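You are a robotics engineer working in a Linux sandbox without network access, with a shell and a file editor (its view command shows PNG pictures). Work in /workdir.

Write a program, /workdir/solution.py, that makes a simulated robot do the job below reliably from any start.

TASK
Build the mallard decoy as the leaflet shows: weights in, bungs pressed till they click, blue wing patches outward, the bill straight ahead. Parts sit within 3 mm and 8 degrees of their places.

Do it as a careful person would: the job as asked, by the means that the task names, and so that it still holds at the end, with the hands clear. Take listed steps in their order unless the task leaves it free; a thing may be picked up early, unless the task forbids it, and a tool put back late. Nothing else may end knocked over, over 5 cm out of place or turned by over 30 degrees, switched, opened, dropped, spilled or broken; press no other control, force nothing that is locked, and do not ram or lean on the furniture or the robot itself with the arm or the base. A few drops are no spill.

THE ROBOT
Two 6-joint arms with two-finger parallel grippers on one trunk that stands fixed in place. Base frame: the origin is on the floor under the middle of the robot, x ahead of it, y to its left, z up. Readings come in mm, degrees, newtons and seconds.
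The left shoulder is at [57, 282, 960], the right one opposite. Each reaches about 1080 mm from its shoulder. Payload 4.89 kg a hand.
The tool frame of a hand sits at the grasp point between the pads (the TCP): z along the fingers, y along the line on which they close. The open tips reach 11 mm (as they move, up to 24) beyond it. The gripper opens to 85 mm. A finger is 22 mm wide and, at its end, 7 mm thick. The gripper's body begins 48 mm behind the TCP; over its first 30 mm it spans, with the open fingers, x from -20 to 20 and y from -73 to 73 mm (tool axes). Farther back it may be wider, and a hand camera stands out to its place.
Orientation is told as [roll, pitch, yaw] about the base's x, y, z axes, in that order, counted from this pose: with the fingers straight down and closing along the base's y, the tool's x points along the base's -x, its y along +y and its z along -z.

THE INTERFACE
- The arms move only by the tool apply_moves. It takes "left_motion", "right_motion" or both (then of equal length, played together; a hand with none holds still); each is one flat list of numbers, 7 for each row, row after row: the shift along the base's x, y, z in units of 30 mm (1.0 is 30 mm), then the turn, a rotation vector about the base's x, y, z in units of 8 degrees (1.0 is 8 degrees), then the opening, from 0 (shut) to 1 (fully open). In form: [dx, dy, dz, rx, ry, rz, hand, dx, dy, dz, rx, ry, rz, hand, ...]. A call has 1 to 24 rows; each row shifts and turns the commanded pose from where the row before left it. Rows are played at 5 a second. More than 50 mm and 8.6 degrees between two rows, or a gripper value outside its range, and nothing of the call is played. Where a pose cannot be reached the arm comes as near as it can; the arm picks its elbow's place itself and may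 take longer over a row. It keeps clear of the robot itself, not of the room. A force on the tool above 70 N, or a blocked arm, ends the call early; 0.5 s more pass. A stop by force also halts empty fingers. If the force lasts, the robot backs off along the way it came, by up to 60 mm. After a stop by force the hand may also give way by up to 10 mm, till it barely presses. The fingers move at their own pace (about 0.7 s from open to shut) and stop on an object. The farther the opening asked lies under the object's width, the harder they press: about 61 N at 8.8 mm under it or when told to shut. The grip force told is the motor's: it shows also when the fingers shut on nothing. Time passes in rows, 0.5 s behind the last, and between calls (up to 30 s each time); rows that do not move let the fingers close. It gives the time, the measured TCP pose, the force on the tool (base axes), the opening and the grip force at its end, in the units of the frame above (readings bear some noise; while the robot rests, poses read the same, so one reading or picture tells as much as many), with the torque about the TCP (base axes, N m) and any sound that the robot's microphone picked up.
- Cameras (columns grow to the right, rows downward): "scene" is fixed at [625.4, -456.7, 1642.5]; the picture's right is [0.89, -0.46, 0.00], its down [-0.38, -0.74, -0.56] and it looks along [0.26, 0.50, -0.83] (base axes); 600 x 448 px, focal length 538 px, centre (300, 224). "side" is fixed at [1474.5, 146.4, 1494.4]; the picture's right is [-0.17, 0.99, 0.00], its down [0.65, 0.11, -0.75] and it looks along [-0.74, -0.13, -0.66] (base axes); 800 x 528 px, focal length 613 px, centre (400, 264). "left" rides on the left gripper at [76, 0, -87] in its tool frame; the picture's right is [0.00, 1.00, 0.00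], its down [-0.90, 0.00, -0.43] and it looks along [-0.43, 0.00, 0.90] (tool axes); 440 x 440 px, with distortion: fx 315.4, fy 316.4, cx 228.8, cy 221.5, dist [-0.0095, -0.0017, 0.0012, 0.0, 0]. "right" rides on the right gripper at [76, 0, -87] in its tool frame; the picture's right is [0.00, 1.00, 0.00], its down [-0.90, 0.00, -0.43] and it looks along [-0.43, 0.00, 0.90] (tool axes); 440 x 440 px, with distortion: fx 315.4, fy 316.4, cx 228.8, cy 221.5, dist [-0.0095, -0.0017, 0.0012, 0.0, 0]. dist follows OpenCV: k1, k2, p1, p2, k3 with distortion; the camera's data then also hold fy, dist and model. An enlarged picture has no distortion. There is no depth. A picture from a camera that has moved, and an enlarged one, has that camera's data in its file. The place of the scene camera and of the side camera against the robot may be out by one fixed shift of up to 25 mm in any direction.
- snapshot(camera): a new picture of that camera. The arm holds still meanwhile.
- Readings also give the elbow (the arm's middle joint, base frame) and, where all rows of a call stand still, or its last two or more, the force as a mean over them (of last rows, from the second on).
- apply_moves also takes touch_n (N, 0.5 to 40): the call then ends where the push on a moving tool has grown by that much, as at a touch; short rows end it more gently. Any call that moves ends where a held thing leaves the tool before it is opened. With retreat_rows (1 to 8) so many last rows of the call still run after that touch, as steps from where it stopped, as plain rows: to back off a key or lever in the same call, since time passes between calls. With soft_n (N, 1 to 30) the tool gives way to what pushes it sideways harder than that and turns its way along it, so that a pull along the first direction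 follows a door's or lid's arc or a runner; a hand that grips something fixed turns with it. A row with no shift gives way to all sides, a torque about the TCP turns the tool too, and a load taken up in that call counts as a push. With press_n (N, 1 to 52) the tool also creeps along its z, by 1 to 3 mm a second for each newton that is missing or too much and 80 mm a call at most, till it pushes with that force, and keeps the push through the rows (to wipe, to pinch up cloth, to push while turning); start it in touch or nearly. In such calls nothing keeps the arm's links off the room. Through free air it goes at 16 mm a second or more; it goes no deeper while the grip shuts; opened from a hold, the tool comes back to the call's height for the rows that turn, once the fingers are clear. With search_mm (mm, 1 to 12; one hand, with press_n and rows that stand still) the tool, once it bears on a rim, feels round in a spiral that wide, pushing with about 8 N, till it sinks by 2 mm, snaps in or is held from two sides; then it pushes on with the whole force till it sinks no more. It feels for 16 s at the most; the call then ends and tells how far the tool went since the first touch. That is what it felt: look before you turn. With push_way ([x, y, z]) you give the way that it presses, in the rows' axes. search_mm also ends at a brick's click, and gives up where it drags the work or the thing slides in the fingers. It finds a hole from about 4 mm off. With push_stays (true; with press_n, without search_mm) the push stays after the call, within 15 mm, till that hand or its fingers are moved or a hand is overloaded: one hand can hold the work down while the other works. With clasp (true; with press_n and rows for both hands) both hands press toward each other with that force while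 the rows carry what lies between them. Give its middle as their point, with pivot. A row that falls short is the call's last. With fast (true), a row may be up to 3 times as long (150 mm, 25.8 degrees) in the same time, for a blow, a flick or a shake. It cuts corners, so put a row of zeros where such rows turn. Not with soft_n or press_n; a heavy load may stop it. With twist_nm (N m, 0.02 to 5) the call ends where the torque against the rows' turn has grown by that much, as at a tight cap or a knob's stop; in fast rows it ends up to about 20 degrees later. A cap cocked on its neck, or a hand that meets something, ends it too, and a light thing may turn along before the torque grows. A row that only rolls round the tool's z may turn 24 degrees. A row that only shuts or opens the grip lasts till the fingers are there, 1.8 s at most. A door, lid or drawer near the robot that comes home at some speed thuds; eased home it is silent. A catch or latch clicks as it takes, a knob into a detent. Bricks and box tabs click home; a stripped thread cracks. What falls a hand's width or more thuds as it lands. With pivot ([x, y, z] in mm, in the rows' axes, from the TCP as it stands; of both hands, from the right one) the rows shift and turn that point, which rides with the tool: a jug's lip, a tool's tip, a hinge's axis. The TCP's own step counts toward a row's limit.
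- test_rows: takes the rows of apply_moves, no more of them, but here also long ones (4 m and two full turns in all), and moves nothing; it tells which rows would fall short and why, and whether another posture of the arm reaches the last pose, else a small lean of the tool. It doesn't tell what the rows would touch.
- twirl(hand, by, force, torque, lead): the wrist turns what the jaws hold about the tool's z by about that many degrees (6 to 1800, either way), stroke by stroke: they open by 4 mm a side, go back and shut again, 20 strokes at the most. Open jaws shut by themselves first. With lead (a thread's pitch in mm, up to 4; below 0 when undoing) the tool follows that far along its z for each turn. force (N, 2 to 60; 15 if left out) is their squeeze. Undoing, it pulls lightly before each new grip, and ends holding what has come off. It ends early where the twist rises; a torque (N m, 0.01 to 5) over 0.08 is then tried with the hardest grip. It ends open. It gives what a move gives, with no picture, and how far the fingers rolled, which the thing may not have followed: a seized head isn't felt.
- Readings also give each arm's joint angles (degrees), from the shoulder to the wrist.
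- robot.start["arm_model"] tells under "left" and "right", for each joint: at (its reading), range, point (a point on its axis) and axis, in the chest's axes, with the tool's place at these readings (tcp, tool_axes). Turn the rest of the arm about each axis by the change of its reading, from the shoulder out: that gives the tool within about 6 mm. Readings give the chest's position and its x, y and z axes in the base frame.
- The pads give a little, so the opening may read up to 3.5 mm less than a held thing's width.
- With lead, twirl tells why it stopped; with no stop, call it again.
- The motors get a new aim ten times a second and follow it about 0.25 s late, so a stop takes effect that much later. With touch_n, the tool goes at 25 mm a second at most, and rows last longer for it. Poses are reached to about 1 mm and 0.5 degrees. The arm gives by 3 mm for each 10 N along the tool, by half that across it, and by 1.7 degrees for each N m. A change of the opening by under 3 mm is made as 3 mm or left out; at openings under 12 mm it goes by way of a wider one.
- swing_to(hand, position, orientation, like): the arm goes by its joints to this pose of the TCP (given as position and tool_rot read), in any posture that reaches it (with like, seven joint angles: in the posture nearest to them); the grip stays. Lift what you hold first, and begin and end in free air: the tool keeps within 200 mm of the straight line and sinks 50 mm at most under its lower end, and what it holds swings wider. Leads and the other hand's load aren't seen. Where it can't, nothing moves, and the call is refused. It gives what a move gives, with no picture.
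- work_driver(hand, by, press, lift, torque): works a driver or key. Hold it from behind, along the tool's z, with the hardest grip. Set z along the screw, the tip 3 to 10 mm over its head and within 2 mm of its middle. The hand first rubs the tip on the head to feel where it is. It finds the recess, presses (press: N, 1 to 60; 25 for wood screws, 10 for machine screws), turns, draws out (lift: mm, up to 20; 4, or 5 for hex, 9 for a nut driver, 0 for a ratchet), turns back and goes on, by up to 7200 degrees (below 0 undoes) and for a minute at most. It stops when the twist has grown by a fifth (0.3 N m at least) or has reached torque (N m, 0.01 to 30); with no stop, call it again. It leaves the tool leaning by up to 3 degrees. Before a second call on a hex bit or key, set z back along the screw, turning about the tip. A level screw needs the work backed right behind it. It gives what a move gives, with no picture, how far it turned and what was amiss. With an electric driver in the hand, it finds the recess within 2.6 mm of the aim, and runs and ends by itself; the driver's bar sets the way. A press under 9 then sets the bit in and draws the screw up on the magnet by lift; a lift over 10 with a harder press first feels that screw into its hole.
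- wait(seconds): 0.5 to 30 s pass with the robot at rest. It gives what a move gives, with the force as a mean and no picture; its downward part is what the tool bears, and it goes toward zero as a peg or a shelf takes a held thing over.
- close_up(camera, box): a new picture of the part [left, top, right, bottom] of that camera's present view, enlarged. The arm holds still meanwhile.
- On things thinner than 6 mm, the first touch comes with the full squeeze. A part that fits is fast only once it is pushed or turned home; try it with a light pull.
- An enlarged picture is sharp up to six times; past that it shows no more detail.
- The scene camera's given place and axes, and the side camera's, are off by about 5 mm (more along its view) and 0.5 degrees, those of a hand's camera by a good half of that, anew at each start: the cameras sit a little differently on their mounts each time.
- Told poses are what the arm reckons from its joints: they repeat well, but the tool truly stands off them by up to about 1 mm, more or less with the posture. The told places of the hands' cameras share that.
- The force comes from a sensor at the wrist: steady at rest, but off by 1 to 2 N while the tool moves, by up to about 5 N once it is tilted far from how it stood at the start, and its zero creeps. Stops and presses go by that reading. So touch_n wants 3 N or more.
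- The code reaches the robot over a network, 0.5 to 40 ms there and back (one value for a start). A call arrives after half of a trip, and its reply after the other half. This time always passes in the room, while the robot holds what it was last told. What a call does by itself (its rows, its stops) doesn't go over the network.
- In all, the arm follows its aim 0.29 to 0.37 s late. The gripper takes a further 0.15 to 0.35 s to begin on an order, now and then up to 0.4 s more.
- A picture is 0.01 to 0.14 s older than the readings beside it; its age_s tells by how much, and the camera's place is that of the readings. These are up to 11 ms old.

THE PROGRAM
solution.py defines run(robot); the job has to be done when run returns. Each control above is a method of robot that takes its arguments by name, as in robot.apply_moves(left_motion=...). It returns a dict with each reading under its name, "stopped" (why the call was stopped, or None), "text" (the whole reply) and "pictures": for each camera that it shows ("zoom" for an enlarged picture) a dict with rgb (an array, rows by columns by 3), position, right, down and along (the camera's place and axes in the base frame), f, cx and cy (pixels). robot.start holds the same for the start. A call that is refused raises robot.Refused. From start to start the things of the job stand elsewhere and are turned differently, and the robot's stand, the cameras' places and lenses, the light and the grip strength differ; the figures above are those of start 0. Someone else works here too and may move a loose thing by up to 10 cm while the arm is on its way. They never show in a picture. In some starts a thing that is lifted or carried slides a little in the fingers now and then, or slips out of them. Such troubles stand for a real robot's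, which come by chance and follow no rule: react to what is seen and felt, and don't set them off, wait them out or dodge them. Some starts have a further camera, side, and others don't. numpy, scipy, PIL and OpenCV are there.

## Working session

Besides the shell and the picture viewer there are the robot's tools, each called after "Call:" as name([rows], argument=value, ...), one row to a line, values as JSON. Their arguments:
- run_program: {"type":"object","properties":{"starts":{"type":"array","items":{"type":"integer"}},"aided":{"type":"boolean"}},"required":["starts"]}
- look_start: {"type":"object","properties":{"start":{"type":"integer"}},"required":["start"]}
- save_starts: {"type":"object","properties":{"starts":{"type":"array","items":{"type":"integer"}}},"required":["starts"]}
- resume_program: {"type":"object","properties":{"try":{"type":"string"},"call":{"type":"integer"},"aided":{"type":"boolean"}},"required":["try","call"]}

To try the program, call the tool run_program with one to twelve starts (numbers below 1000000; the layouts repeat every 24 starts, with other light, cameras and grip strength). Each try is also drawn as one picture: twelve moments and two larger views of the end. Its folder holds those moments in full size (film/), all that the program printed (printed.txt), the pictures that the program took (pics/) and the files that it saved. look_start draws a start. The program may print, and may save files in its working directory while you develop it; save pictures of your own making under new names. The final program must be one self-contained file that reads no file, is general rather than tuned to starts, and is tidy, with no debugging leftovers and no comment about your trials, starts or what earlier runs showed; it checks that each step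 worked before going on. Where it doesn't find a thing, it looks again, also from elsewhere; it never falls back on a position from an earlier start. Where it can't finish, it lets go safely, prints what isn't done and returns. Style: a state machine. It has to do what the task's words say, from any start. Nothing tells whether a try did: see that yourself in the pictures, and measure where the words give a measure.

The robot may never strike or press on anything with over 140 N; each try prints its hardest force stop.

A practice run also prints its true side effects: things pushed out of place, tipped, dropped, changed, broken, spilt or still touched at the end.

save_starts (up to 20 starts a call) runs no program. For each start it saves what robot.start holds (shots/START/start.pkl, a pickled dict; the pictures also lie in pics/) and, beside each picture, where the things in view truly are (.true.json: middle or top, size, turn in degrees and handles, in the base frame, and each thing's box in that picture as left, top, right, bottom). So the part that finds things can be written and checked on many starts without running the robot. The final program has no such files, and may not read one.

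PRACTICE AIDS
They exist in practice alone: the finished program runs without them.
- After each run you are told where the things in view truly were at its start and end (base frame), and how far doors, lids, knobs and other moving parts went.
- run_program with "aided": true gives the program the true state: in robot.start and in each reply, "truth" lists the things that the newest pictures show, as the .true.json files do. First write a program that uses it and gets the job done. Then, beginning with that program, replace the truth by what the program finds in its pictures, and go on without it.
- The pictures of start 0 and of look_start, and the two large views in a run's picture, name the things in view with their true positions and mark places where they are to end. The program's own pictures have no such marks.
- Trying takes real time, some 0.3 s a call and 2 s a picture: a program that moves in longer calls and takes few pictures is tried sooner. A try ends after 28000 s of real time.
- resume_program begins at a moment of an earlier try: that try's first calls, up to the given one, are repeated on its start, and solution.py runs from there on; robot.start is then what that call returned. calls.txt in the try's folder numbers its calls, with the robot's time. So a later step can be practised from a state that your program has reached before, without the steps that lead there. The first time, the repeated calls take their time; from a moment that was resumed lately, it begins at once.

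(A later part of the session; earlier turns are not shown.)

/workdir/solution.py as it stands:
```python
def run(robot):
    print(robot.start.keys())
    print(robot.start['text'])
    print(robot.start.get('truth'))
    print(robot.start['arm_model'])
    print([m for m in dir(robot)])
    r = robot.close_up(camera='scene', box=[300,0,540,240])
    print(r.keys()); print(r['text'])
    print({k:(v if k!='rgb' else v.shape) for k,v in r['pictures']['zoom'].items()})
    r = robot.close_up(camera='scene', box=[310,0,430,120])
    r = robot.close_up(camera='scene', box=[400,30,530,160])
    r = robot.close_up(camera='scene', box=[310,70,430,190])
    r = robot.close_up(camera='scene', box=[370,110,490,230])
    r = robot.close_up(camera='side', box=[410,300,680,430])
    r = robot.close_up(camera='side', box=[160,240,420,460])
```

View /tmp/m.png

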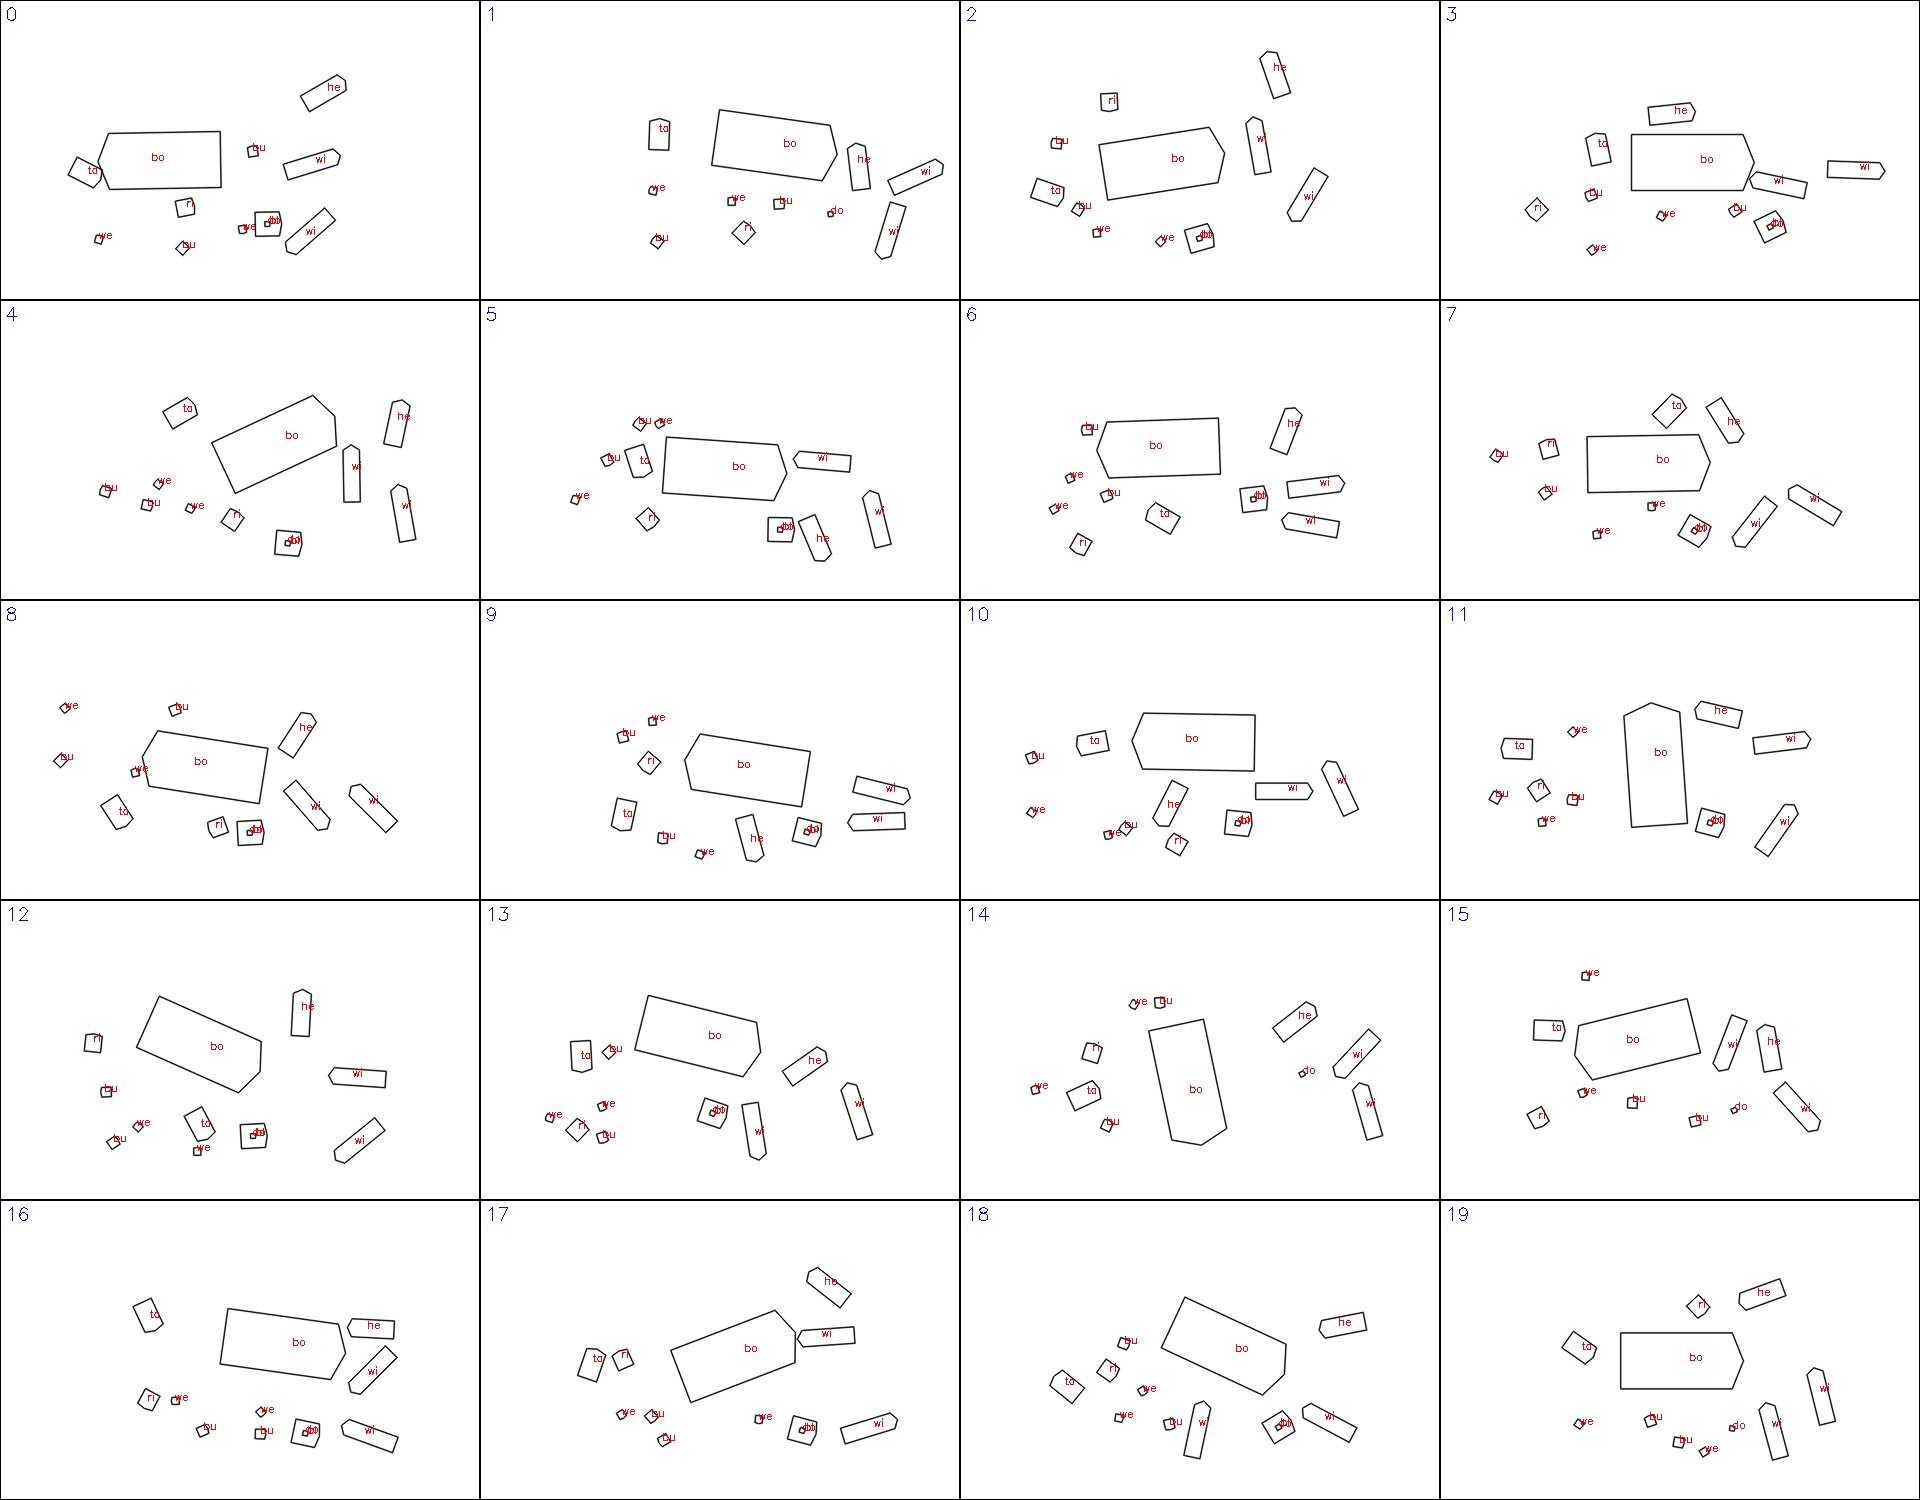

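```bash
cd /workdir; cat > /tmp/a.py <<'EOF'
import pickle, json, glob, numpy as np
from scipy.spatial.transform import Rotation as Rot
np.set_printoptions(precision=2,suppress=True,linewidth=200)
def fk(m,q):
    T=np.eye(4); pts=[];ax=[]
    for i in range(7):
        a=np.array(m['axis'][i]); p=np.array(m['point'][i])
        pts.append(T[:3,:3]@p+T[:3,3]); ax.append(T[:3,:3]@a)
        if not a.any(): continue
        R=Rot.from_rotvec(a/np.linalg.norm(a)*np.radians(q[i]-m['at'][i])).as_matrix()
        A=np.eye(4);A[:3,:3]=R;A[:3,3]=p-R@p
        T=T@A
    return np.array(pts),np.array(ax),T[:3,:3]@m['tcp']+T[:3,3],T[:3,:3]@np.array(m['tool_axes']).T
for s in [0,1,7,14,19]:
    st=pickle.load(open(f'shots/{s}/start.pkl','rb'))
    for h in ['left','right']:
        m=st['arm_model'][h]
        p,a,t,R=fk(m,[0,0,0,90,90,90,0])
        print(s,h,m['at'],p.ravel(),t,R.ravel())
        if s==0: print(a)
for s in range(20):
    th={}
    for f in glob.glob(f'shots/{s}/pics/*.true.json'):
        for t in json.load(open(f))['things']:
            th[(t['name'],tuple(t['centre']))]=t
    print(s,[(k[0].split()[-1],int(min(np.hypot(k[1][0]-60,k[1][1]-420),np.hypot(k[1][0]-60,k[1][1]+420)))) for k in th if min(np.hypot(k[1][0]-60,k[1][1]-420),np.hypot(k[1][0]-60,k[1][1]+420))>870])
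EOF
python3 /tmp/a.py
```

```text
0 left [1.36, 5.85, 0.0, 94.82, 100.73, 89.98, 1.4] [ 60.   420.     0.    59.98 281.96   0.    59.98 281.96   0.    60.06 413.03 425.02 452.05 412.97 425.   452.06 285.94 425.   551.99 285.95 324.99] [552.04 286.   182.99] [-1.  0.  0.  0.  1.  0. -0.  0. -1.]
[[ 0.  0. -1.]
 [ 0.  1.  0.]
 [ 0.  0.  0.]
 [ 0.  1.  0.]
 [-0. -1. -0.]
 [ 1. -0.  0.]
 [-0. -0.  1.]]
0 right [0.04, -1.63, 0.0, 99.24, 97.61, 90.04, -0.01] [  60.   -420.      0.     60.   -282.      0.     60.   -282.      0.     59.99 -412.99  424.97  452.04 -412.96  424.99  452.03 -285.96  424.99  552.03 -285.96  324.99] [ 552.03 -285.96  182.89] [-1.  0. -0.  0.  1.  0.  0.  0. -1.]
[[ 0.  0.  1.]
 [-0.  1.  0.]
 [ 0.  0.  0.]
 [-0.  1.  0.]
 [ 0. -1.  0.]
 [-1. -0.  0.]
 [-0.  0. -1.]]
1 left [18.92, 21.78, 0.0, 83.18, 104.99, 89.99, 18.97] [ 60.   420.     0.    60.06 281.96   0.    60.06 281.96   0.    60.04 412.95 424.93 452.05 413.05 424.92 452.05 285.99 424.92 552.09 286.06 324.97] [552.03 286.01 182.87] [-1. -0. -0. -0.  1.  0.  0.  0. -1.]
1 right [-27.53, -8.0, 0.0, 107.28, 99.39, 89.93, -27.57] [  60.   -420.      0.     60.   -281.97    0.     60.   -281.97    0.     60.04 -413.03  425.03  452.08 -413.    424.95  452.09 -286.02  424.95  552.08 -286.02  324.96] [ 552.06 -285.96  182.86] [-1.  0. -0.  0.  1. -0.  0. -0. -1.]
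7 left [11.36, 4.01, 0.0, 103.32, 107.36, 89.98, 11.37] [ 60.   420.     0.    59.98 281.99   0.    59.98 281.99  -0.    59.94 413.01 425.04 451.97 413.02 425.01 452.   285.94 425.01 552.01 285.98 325.06] [552.05 285.94 183.06] [-1.  0.  0.  0.  1. -0. -0. -0. -1.]
7 right [5.96, 15.81, 0.0, 90.3, 106.1, 90.01, 6.01] [  60.   -420.      0.     60.03 -281.96    0.     60.03 -281.96    0.     59.97 -412.99  424.96  451.98 -413.    425.04  451.97 -286.01  425.04  551.93 -285.97  324.95] [ 551.95 -285.94  182.95] [-1.  0.  0.  0.  1. -0. -0. -0. -1.]
14 left [-42.09, -17.91, 0.0, 117.91, 100.0, 90.0, -42.09] [ 60.   420.     0.    60.01 282.01   0.    60.01 282.01   0.    60.   413.   425.   452.04 413.02 424.97 451.98 285.99 424.97 551.96 285.98 324.97] [551.95 285.99 182.97] [-1.  0. -0. -0.  1. -0.  0. -0. -1.]
14 right [-18.7, 9.98, 0.0, 84.57, 94.61, 90.03, -18.72] [  60.   -420.      0.     59.96 -282.03    0.     59.96 -282.03    0.     59.99 -413.03  425.03  452.03 -412.93  424.93  452.01 -285.93  424.93  552.03 -285.98  324.93] [ 552.01 -285.97  182.93] [-1. -0. -0. -0.  1.  0.  0.  0. -1.]
19 left [3.1, 24.96, 0.0, 79.79, 104.76, 90.0, 3.04] [ 60.   420.     0.    59.96 282.     0.    59.96 282.     0.    60.   412.99 425.01 451.97 412.99 425.   452.04 286.01 425.   552.07 286.02 324.99] [552.04 286.02 182.99] [-1. -0.  0. -0.  1.  0. -0.  0. -1.]
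19 right [-17.53, 7.97, 0.0, 95.0, 103.05, 89.95, -17.49] [  60.   -420.      0.     60.03 -281.98    0.     60.03 -281.98    0.     60.01 -413.02  425.    452.06 -413.05  425.    452.01 -286.07  425.    551.97 -286.    324.96] [ 552.04 -286.06  182.96] [-1.  0. -0.  0.  1.  0.  0.  0. -1.]
0 [('head', 1005), ('bung', 922)]
1 [('body', 902), ('tail', 916)]
2 [('wing', 890), ('ring', 980), ('head', 1053)]
3 [('body', 904), ('head', 1010)]
4 [('body', 918), ('tail', 971), ('head', 904)]
5 [('body', 897), ('weight', 945), ('bung', 930)]
6 [('body', 907), ('head', 910), ('bung', 901)]
7 [('body', 870), ('tail', 1016), ('head', 965)]
8 [('weight', 946), ('head', 920), ('bung', 975)]
9 [('weight', 945), ('bung', 890)]
10 [('body', 956), ('tail', 871)]
11 [('weight', 898), ('wing', 876), ('head', 983)]
12 [('body', 911), ('head', 966)]
13 [('body', 946)]
14 [('weight', 988), ('head', 929), ('bung', 1011)]
15 [('body', 924), ('weight', 1041), ('wing', 910), ('tail', 894)]
16 [('body', 914), ('tail', 947), ('head', 898)]
17 [('body', 912), ('wing', 886), ('head', 1008)]
18 [('body', 924), ('head', 905), ('bung', 886)]
19 [('body', 911), ('ring', 1021), ('head', 1003)]
```

Call:
look_start(start=15)

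```text
time_s: 0.0
left_position: [607.0, 226.2, 1057.1]
left_tool_rot: [0.0, 0.0, 0.0]
left_ft_force: [0.0, 0.0, 0.0]
left_ft_torque: [0.0, 0.0, 0.0]
left_grip_width: 85.3
left_gripper_force: 0.0
left_joint angles: [6.2, 10.9, 0.0, 90.6, 101.6, 90.0, 6.2]
left_elbow: [139.1, 404.1, 1376.9]
right_position: [650.6, -421.0, 1096.2]
right_tool_rot: [0.0, 0.0, 0.0]
right_ft_force: [0.0, 0.0, 0.0]
right_ft_torque: [0.0, 0.0, 0.0]
right_grip_width: 85.3
right_gripper_force: 0.1
right_joint angles: [-13.2, 11.6, 0.0, 84.0, 95.5, 90.0, -13.2]
right_elbow: [145.1, -432.9, 1375.9]
chest position: [0.2, -0.0, 959.9]
chest axes: [[1.0, 0.0, 0.0], [0.0, 1.0, 0.0], [0.0, 0.0, 1.0]]
pictures: runs/003_start15/pics/000_scene.png, runs/003_start15/pics/000_right.png, runs/003_start15/pics/000_left.png, runs/003_start15/pics/000_side.png
```

View /workdir/runs/003_start15/pics/000_scene.png

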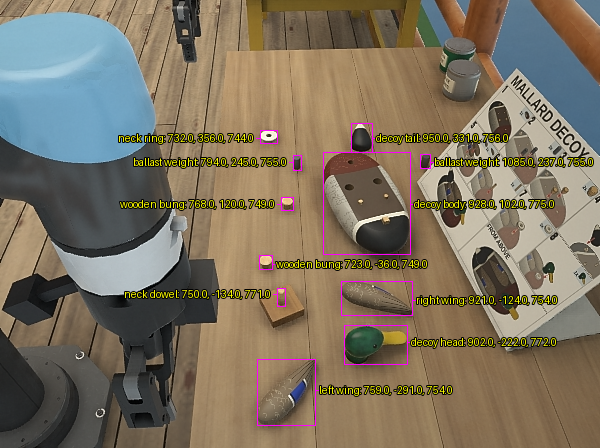

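View /workdir/runs/003_start15/pics/000_side.png

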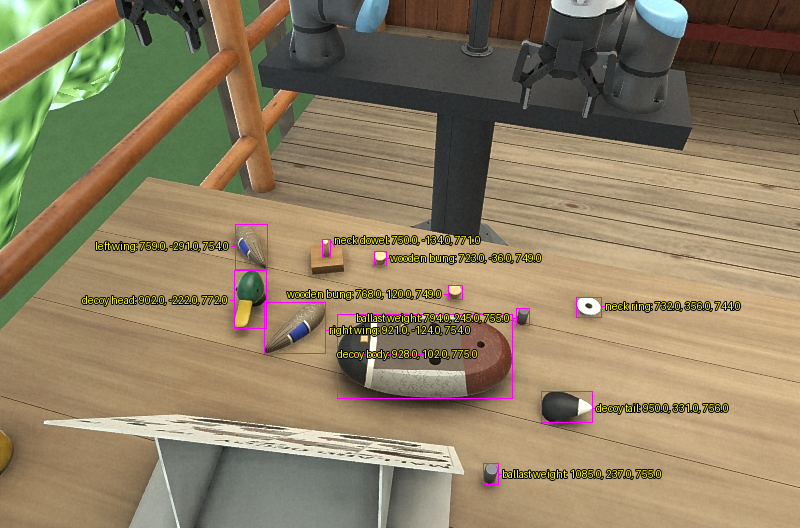

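```bash
cd /workdir; ls; which gcc g++ cc; python3 -c "import numba" ; python3 -c "import mujoco"; python3 -c "import sklearn"
```

```text
pics
runs
shots
solution.py
start0which: no gcc in (/usr/local/sbin:/usr/local/bin:/usr/sbin:/usr/bin:/sbin:/bin)
which: no g++ in (/usr/local/sbin:/usr/local/bin:/usr/sbin:/usr/bin:/sbin:/bin)
which: no cc in (/usr/local/sbin:/usr/local/bin:/usr/sbin:/usr/bin:/sbin:/bin)
Traceback (most recent call last):
  File "<string>", line 1, in <module>
    import numba
ModuleNotFoundError: No module named 'numba'
Traceback (most recent call last):
  File "<string>", line 1, in <module>
    import sklearn
ModuleNotFoundError: No module named 'sklearn'
```

```bash
mkdir -p /workdir/dev && cd /workdir/dev && cat > base.py <<'EOF'
import time, pickle
import numpy as np, cv2
from scipy.spatial.transform import Rotation as Rot
np.set_printoptions(precision=2, suppress=True, linewidth=200)
DOWN = np.diag([-1.0, 1.0, -1.0])
SIDE = {'left': 1, 'right': -1}
def rot(axis, deg):
    return Rot.from_rotvec(np.radians(deg) * np.eye(3)['xyz'.index(axis)]).as_matrix()
def pose(R=np.eye(3), p=(0, 0, 0)):
    T = np.eye(4); T[:3, :3] = R; T[:3, 3] = p; return T
def tool(p, yaw=0, tilt=0, way=0):
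    """fingers lean by tilt toward heading way"""
    return pose(rot('z', way) @ rot('y', -tilt) @ rot('z', yaw - way) @ DOWN, p)
def ik(hand, T):
    s = SIDE[hand]; T = np.asarray(T)
    z = T[..., :3, 2]; W = T[..., :3, 3] - 242 * z - [60, s * 420, 960]
    rr = np.hypot(W[..., 0], W[..., 1]); rho = np.sqrt(np.maximum(rr**2 - 134**2, 1))
    phi = np.arctan2(W[..., 1], W[..., 0]) + s * np.arctan2(134, rho)
    er = np.stack([np.cos(phi), np.sin(phi), 0 * phi], -1); el = np.stack([-np.sin(phi), np.cos(phi), 0 * phi], -1)
    a = np.cross(z, el); a /= np.linalg.norm(a, axis=-1, keepdims=True)
    ar = (a * er).sum(-1); r1 = rho - 100 * ar; h1 = W[..., 2] - 100 * a[..., 2]
    c = (r1**2 + h1**2 - 425**2 - 392**2) / (2 * 425 * 392)
    e = np.arccos(np.clip(c, -1, 1))
    q2 = np.arctan2(r1, h1) - np.arctan2(392 * np.sin(e), 425 + 392 * np.cos(e))
    q5 = q2 + e + np.pi / 2 - np.arctan2(ar, a[..., 2])
    q6 = np.pi / 2 + s * np.arcsin(np.clip((z * el).sum(-1), -1, 1))
    q7 = -s * np.arctan2((T[..., :3, 1] * a).sum(-1), -(T[..., :3, 0] * a).sum(-1))
    return np.degrees(np.stack([-s * phi, q2, 0 * e, e, q5, q6, q7], -1)), np.hypot(r1, h1)
def tcp(r, hand):
    return pose(Rot.from_euler('xyz', r[hand + '_tool_rot'], degrees=True).as_matrix() @ DOWN, r[hand + '_position'])
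class Bot:
    def __init__(s, robot):
        s.robot = robot; s.r = robot.start; s.cmd = {h: tcp(s.r, h) for h in SIDE}; s.op = {h: min(1, s.r[h+'_grip_width']/85) for h in SIDE}; s.shots = []
        s.truth = robot.start.get('truth')
    def move(s, hand, *Ts, op=None, step=45, turn=8, still=0, show=False, **kw):
        rows = []; cur = s.cmd[hand]; op = s.op[hand] if op is None else op
        for T in Ts:
            d = T[:3, 3] - cur[:3, 3]; w = Rot.from_matrix(T[:3, :3] @ cur[:3, :3].T).as_rotvec(degrees=True)
            n = int(max(1, np.ceil(np.linalg.norm(d) / step), np.ceil(np.linalg.norm(w) / turn)))
            rows += [[*(d / n / 30), *(w / n / 8), op]] * n; cur = T
        rows += [[0] * 6 + [op]] * still
        for i in range(0, len(rows), 24):
            t0 = time.time()
            s.r = s.robot.apply_moves(**{hand + '_motion': [float(v) for r in rows[i:i + 24] for v in r]}, **kw)
            if s.r['stopped']: break
        s.op[hand] = op
        s.cmd[hand] = tcp(s.r, hand) if (s.r['stopped'] or kw) else cur
        if show or s.r['stopped']: print('--', hand, 'stopped', s.r['stopped'], '|', s.line(hand), '|', s.extra())
        return s.r
    def extra(s):
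        return [l for l in s.r['text'].split('\n') if not l.startswith(('left_', 'right_', 'chest', 'time_s'))]
    def line(s, h):
        r = s.r
        return f"t{r['time_s']} p{r[h+'_position']} r{r[h+'_tool_rot']} F{r[h+'_ft_force']} M{r[h+'_ft_torque']} w{r[h+'_grip_width']} g{r[h+'_gripper_force']} q{r[h+'_joint angles']}"
    def shot(s, cam, box=None, tag=''):
        r = s.robot.snapshot(camera=cam) if box is None else s.robot.close_up(camera=cam, box=[int(v) for v in box])
        p = dict(r['pictures'][cam if box is None else 'zoom']); p['cam'] = cam; p['tag'] = tag; p['box'] = box
        p['tcp'] = {h: tcp(s.r, h) for h in SIDE}; p['w'] = {h: s.r[h + '_grip_width'] for h in SIDE}; p['truth'] = r.get('truth')
        s.shots.append(p); return p
    def save(s, name):
        pickle.dump(s.shots, open(name, 'wb'))
def project(p, X):
    d = np.asarray(X, float) - p['position']; z = d @ p['along']; x = d @ p['right'] / z; y = d @ p['down'] / z
    if 'dist' in p and p['dist'] is not None:
        k1, k2, p1, p2, k3 = p['dist']; r2 = x * x + y * y; g = 1 + k1 * r2 + k2 * r2 * r2
        x, y = x * g + 2 * p1 * x * y + p2 * (r2 + 2 * x * x), y * g + p1 * (r2 + 2 * y * y) + 2 * p2 * x * y
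    return np.stack([p['cx'] + p['f'] * x, p['cy'] + p.get('fy', p['f']) * y], -1)
def handcam(T):
    R = T[:3, :3]
    return dict(position=R @ [76.5, 0, -87] + T[:3, 3], right=R @ [0, 1, 0], down=R @ [-0.9025, 0, -0.4307], along=R @ [-0.4307, 0, 0.9025], f=315.4, cx=228.8, cy=221.5)
def aim(c, dist, yaw, tilt=0, way=0, up=0):
    """tool pose whose camera sees c at dist, `up` degrees above the picture's centre"""
    T = tool((0, 0, 0), yaw, tilt, way); k = handcam(T)
    d = k['along'] * np.cos(np.radians(up)) - k['down'] * np.sin(np.radians(up))
    T[:3, 3] = np.asarray(c) - dist * d - k['position']; return T
def boxof(T, c, rad):
    k = handcam(T); u = project(k, c); h = max(37, rad * 315 / ((np.asarray(c) - k['position']) @ k['along']))
    h = min(h, 219); u = np.clip(u, h, 440 - h)
    return [u[0] - h, u[1] - h, u[0] + h, u[1] + h]
EOF
cat > e1.py <<'EOF'
def run(robot):
    b = Bot(robot)
    for h in SIDE: print(ik(h, b.cmd[h]), b.r[h+'_joint angles'])
    t0=time.time()
    r = b.move('left', tool((700, 200, 1050), 0), show=True)
    print(r.keys(), r.get('pictures', {}).keys(), time.time()-t0); print(r['text'])
    t0=time.time(); b.shot('left'); print(time.time()-t0)
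    t0=time.time(); b.shot('left',[100,100,300,300]); print(time.time()-t0)
    for op in [0.8,0.6,0.45,0.3,0.2,0.1,0.0]:
        b.move('left', op=op, still=1, show=True); b.shot('left', tag='grip')
    b.move('left', op=1, still=1)
    b.move('left', tool((740, 200, 1050), 80, 0)); 
    b.move('left', tool((820, 200, 1000), 130, 25, -20), show=True); print(ik('left', b.cmd['left']))
    b.shot('left'); b.shot('scene'); b.shot('side')
    b.shot('side',[400,100,700,400])
    b.move('left', tool((740, 200, 1050), 0, 0)); 
    b.move('left', tool((740, 200, 1050), -80, 0)); 
    b.move('left', tool((870, 200, 950), -170, 25, -10), show=True); print(ik('left', b.cmd['left']))
    b.shot('left'); b.shot('scene'); b.shot('side')
    b.save('e1.pkl')
EOF
cat base.py e1.py > ../solution.py
```

```text
(no output)
```

Call:
run_program(starts=[0], aided=true)

```text
start 0: the program ran to its end; ended at 26 s after 30 calls; force stops 0; side effects: none; picture: runs/004_start0/film.png
truly, at the start (base frame, mm): decoy body middle [875.0, 189.0, 775.0], turned 91.0 degrees; ballast weight middle [677.0, 354.0, 755.0], turned -16.0 degrees; left wing middle [698.0, -175.0, 754.0], turned 131.0 degrees; ballast weight middle [703.0, -5.0, 755.0], turned -172.0 degrees; right wing middle [865.0, -175.0, 754.0], turned -73.0 degrees; decoy tail middle [845.0, 388.0, 756.0], turned -117.0 degrees; neck dowel middle [716.0, -67.0, 771.0], turned -89.0 degrees; neck ring middle [757.0, 139.0, 744.0], turned -79.0 degrees; decoy head middle [1043.0, -207.0, 772.0], turned -60.0 degrees; wooden bung middle [897.0, -31.0, 749.0], turned 9.0 degrees; wooden bung middle [655.0, 145.0, 749.0], turned -42.0 degrees; dowel block middle [716.0, -67.0, 750.0], turned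 -89.0 degrees
truly, at the end (base frame, mm): decoy body middle [875.0, 189.0, 775.0], turned 91.0 degrees; ballast weight middle [677.0, 354.0, 755.0], turned -16.0 degrees; left wing middle [698.0, -175.0, 754.0], turned 131.0 degrees; ballast weight middle [703.0, -5.0, 755.0], turned -172.0 degrees; right wing middle [865.0, -175.0, 754.0], turned -73.0 degrees; decoy tail middle [845.0, 388.0, 756.0], turned -117.0 degrees; neck dowel middle [716.0, -67.0, 771.0], turned -89.0 degrees; neck ring middle [757.0, 139.0, 744.0], turned -79.0 degrees; decoy head middle [1043.0, -207.0, 772.0], turned -60.0 degrees; wooden bung middle [897.0, -31.0, 749.0], turned 9.0 degrees; wooden bung middle [655.0, 145.0, 749.0], turned -42.0 degrees; decoy leaflet middle [1181.0, 123.0, 873.0], turned -80.0 degrees; dowel block middle [716.0, -67.0, 750.0], turned -89.0 degrees
.1]
left joints allow a turn about the tool's z of: [180.0, -160.0]
chest position: [-0.4, -0.1, 960.0]
chest axes: [[1.0, -0.0001, 0.0002], [0.0001, 1.0, 0.0], [-0.0002, 0.0, 1.0]]
0.6597163677215576
0.5669524669647217
-- left stopped None | t2.6 p[699.8, 199.6, 1050.4] r[0.1, 0.0, 0.0] F[0.0, 1.1, -0.2] M[-0.16, 0.01, 0.0] w68.5 g0.0 q[7.6, 24.4, 0.0, 73.6, 98.0, 90.1, 7.6] | ["left joints allow a turn about the tool's z of: [180.0, -160.0]"]
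-- left stopped None | t3.8 p[699.8, 199.6, 1050.4] r[0.1, 0.0, 0.0] F[0.0, 1.0, 0.2] M[-0.15, 0.01, 0.0] w51.2 g0.1 q[7.6, 24.4, 0.0, 73.6, 98.0, 90.0, 7.7] | ["left joints allow a turn about the tool's z of: [180.0, -160.0]"]
-- left stopped None | t5.0 p[699.8, 199.6, 1050.4] r[0.1, 0.0, 0.0] F[0.1, 0.9, 0.4] M[-0.15, 0.01, -0.01] w38.4 g0.1 q[7.6, 24.4, 0.0, 73.6, 98.0, 90.0, 7.7] | ["left joints allow a turn about the tool's z of: [180.0, -160.0]"]
-- left stopped None | t6.4 p[699.8, 199.6, 1050.4] r[0.1, 0.0, 0.0] F[0.0, 0.7, 0.2] M[-0.1, 0.0, -0.01] w25.3 g0.0 q[7.6, 24.4, 0.0, 73.6, 98.0, 90.0, 7.7] | ["left joints allow a turn about the tool's z of: [180.0, -160.0]"]
-- left stopped None | t7.6 p[699.8, 199.6, 1050.4] r[0.1, 0.0, 0.0] F[0.1, 0.9, 0.2] M[-0.14, 0.02, 0.0] w17.3 g0.1 q[7.6, 24.4, 0.0, 73.6, 98.0, 90.0, 7.7] | ["left joints allow a turn about the tool's z of: [180.0, -160.0]"]
-- left stopped None | t8.8 p[699.8, 199.6, 1050.4] r[0.1, 0.0, 0.0] F[-0.1, 0.7, -0.2] M[-0.11, 0.0, 0.0] w8.8 g0.0 q[7.6, 24.4, 0.0, 73.6, 98.0, 90.0, 7.7] | ["left joints allow a turn about the tool's z of: [180.0, -160.0]"]
-- left stopped None | t9.9 p[699.8, 199.6, 1050.4] r[0.1, 0.0, 0.0] F[0.0, 1.2, -0.1] M[-0.18, 0.02, 0.0] w0.0 g49.1 q[7.6, 24.4, 0.0, 73.6, 98.0, 90.0, 7.7] | ["left joints allow a turn about the tool's z of: [180.0, -160.0]"]
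-- left stopped None | t16.5 p[819.3, 199.6, 1000.7] r[-13.0, 21.6, 127.4] F[-0.5, 0.3, -0.1] M[-0.04, -0.07, -0.04] w85.1 g0.0 q[4.3, 31.1, 0.0, 80.6, 135.9, 83.2, 135.6] | ["left joints allow a turn about the tool's z of: [310.0, -40.0]"]
(array([  4.36,  31.27,   0.  ,  80.43, 135.88,  83.46, 135.76]), np.float64(624.2538072777751))
-- left stopped None | t26.3 p[869.1, 199.7, 950.4] r[9.0, 23.7, -168.0] F[-0.5, 0.0, 0.6] M[0.02, -0.02, -0.02] w85.1 g0.0 q[5.5, 40.2, 0.0, 73.5, 138.9, 88.3, -164.0] | ["left joints allow a turn about the tool's z of: [10.0, -340.0]"]
(array([   5.45,   40.36,    0.  ,   73.19,  138.48,   88.08, -164.13]), np.float64(656.2434419332849))
```

```bash
cd /workdir; head -40 runs/004_start0/printed.txt | cut -c1-900; ls runs/004_start0 runs/004_start0/pics; cat > dev/mont.py <<'EOF'
import sys, cv2, numpy as np
def mont(ims, out, cols=4, size=440, labels=None):
    t=[]
    for i,im in enumerate(ims):
        if isinstance(im,str): lab=im.split('/')[-1]; im=cv2.imread(im)
        else: lab=labels[i] if labels else str(i); im=np.ascontiguousarray(im[...,::-1]) if im.ndim==3 else cv2.cvtColor(im,cv2.COLOR_GRAY2BGR)
        k=size/max(im.shape[:2]); im=cv2.resize(im,None,fx=k,fy=k,interpolation=cv2.INTER_AREA if k<1 else cv2.INTER_CUBIC)
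        c=np.zeros((size,size,3),np.uint8); c[:im.shape[0],:im.shape[1]]=im[:size,:size]; cv2.putText(c,lab,(3,14),0,.45,(0,255,255),1); t.append(c)
    while len(t)%cols: t.append(t[0]*0)
    cv2.imwrite(out,np.vstack([np.hstack(t[i:i+cols]) for i in range(0,len(t),cols)]))
if __name__=='__main__':
    mont(sys.argv[3:],'/tmp/m.png',int(sys.argv[1]),int(sys.argv[2]))
EOF
python3 dev/mont.py 4 440 $(ls runs/004_start0/pics/*.png | tail -16)
```

```text
(array([  1.36,   5.84,   0.  ,  94.87, 100.81,  90.  ,   1.36]), np.float64(553.1539863723857)) [1.4, 5.9, 0.0, 94.8, 100.7, 90.0, 1.4]
(array([ 0.02, -1.63,  0.  , 99.24, 97.61, 90.  ,  0.02]), np.float64(529.8808839912554)) [0.0, -1.6, 0.0, 99.2, 97.6, 90.0, 0.0]
-- left stopped None | t1.4 p[699.9, 199.2, 1050.6] r[0.1, 0.1, 0.0] F[-0.1, 0.4, 0.2] M[-0.08, -0.01, 0.0] w85.1 g0.1 q[7.7, 24.5, 0.0, 73.5, 97.9, 90.1, 7.7] | ["left joints allow a turn about the tool's z of: [180.0, -160.0]"]
dict_keys(['stopped', 'text', 'time_s', 'left_position', 'left_tool_rot', 'left_ft_force', 'left_ft_torque', 'left_grip_width', 'left_gripper_force', 'left_joint angles', 'left_elbow', 'right_position', 'right_tool_rot', 'right_ft_force', 'right_ft_torque', 'right_grip_width', 'right_gripper_force', 'right_joint angles', 'right_elbow', "left joints allow a turn about the tool's z of", 'chest position', 'chest axes', 'truth', 'pictures']) dict_keys([]) 1.184809684753418
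time_s: 1.4
left_position: [699.9, 199.2, 1050.6]
left_tool_rot: [0.1, 0.1, 0.0]
left_ft_force: [-0.1, 0.4, 0.2]
left_ft_torque: [-0.08, -0.01, 0.0]
left_grip_width: 85.1
left_gripper_force: 0.1
left_joint angles: [7.7, 24.5, 0.0, 73.5, 97.9, 90.1, 7.7]
left_elbow: [233.1, 390.1, 1346.9]
right_position: [536.1, -285.8, 1091.1]
right_tool_rot: [-0.1, 0.0, 0.0]
right_ft_force: [0.1, 0.0, -0.8]
right_ft_torque: [-0.01, 0.03, -0.01]
right_grip_width: 85.1
right_gripper_force: 0.0
right_joint angles: [0.1, -1.6, 0.0, 99.2, 97.6, 90.1, 0.0]
right_elbow: [47.9, -413.0, 1385.1]
left joints allow a turn about the tool's z of: [180.0, -160.0]
chest position: [-0.4, -0.1, 960.0]
chest axes: [[1.0, -0.0001, 0.0002], [0.0001, 1.0, 0.0], [-0.0002, 0.0, 1.0]]
0.6597163677215576
0.5669524669647217
-- left stopped None | t2.6 p[699.8, 199.6, 1050.4] r[0.1, 0.0, 0.0] F[0.0, 1.1, -0.2] M[-0.16, 0.01, 0.0] w68.5 g0.0 q[7.6, 24.4, 0.0, 73.6, 98.0, 90.1, 7.6] | ["left joints allow a turn about the tool's z of: [180.0, -160.0]"]
-- left stopped None | t3.8 p[699.8, 199.6, 1050.4] r[0.1, 0.0, 0.0] F[0.0, 1.0, 0.2] M[-0.15, 0.01, 0.0] w51.2 g0.1 q[7.6, 24.4, 0.0, 73.6, 98.0, 90.0, 7.7] | ["left joints allow a turn about the tool's z of: [180.0, -160.0]"]
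-- left stopped None | t5.0 p[699.8, 199.6, 1050.4] r[0.1, 0.0, 0.0] F[0.1, 0.9, 0.4] M[-0.15, 0.01, -0.01] w38.4 g0.1 q[7.6, 24.4, 0.0, 73.6, 98.0, 90.0, 7.7] | ["left joints allow a turn about the tool's z of: [180.0, -160.0]"]
-- left stopped None | t6.4 p[699.8, 199.6, 1050.4] r[0.1, 0.0, 0.0] F[0.0, 0.7, 0.2] M[-0.1, 0.0, -0.01] w25.3 g0.0 q[7.6, 24.4, 0.0, 73.6, 98.0, 90.0, 7.7] | ["left joints allow a turn about the tool's z of: [180.0, -160.0]"]
-- left stopped None | t7.6 p[699.8, 199.6, 1050.4] r[0.1, 0.0, 0.0] F[0.1, 0.9, 0.2] M[-0.14, 0.02, 0.0] w17.3 g0.1 q[7.6, 24.4, 0.0, 73.6, 98.0, 90.0, 7.7] | ["left joints allow a turn about the tool's z of: [180.0, -160.0]"]
-- left stopped None | t8.8 p[699.8, 199.6, 1050.4] r[0.1, 0.0, 0.0] F[-0.1, 0.7, -0.2] M[-0.11, 0.0, 0.0] w8.8 g0.0 q[7.6, 24.4, 0.0, 73.6, 98.0, 90.0, 7.7] | ["left joints allow a turn about the tool's z of: [180.0, -160.0]"]
-- left stopped None | t9.9 p[699.8, 199.6, 1050.4] r[0.1, 0.0, 0.0] F[0.0, 1.2, -0.1] M[-0.18, 0.02, 0.0] w0.0 g49.1 q[7.6, 24.4, 0.0, 73.6, 98.0, 90.0, 7.7] | ["left joints allow a turn about the tool's z of: [180.0, -160.0]"]
-- left stopped None | t16.5 p[819.3, 199.6, 1000.7] r[-13.0, 21.6, 127.4] F[-0.5, 0.3, -0.1] M[-0.04, -0.07, -0.04] w85.1 g0.0 q[4.3, 31.1, 0.0, 80.6, 135.9, 83.2, 135.6] | ["left joints allow a turn about the tool's z of: [310.0, -40.0]"]
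(array([  4.36,  31.27,   0.  ,  80.43, 135.88,  83.46, 135.76]), np.float64(624.2538072777751))
-- left stopped None | t26.3 p[869.1, 199.7, 950.4] r[9.0, 23.7, -168.0] F[-0.5, 0.0, 0.6] M[0.02, -0.02, -0.02] w85.1 g0.0 q[5.5, 40.2, 0.0, 73.5, 138.9, 88.3, -164.0] | ["left joints allow a turn about the tool's z of: [10.0, -340.0]"]
(array([   5.45,   40.36,    0.  ,   73.19,  138.48,   88.08, -164.13]), np.float64(656.2434419332849))
runs/004_start0:
calls.txt
e1.pkl
film
film.png
pics
printed.txt
solution.py

runs/004_start0/pics:
000_left.json
000_left.png
000_right.json
000_right.png
000_scene.json
000_scene.png
000_side.json
000_side.png
002_left.json
002_left.png
003_zoom.json
003_zoom.png
005_left.json
005_left.png
007_left.json
007_left.png
010_left.json
010_left.png
012_left.json
012_left.png
014_left.json
014_left.png
016_left.json
016_left.png
018_left.json
018_left.png
023_left.json
023_left.png
024_scene.json
024_scene.png
025_side.json
025_side.png
026_zoom.json
026_zoom.png
031_left.json
031_left.png
032_scene.json
032_scene.png
033_side.json
033_side.png
```

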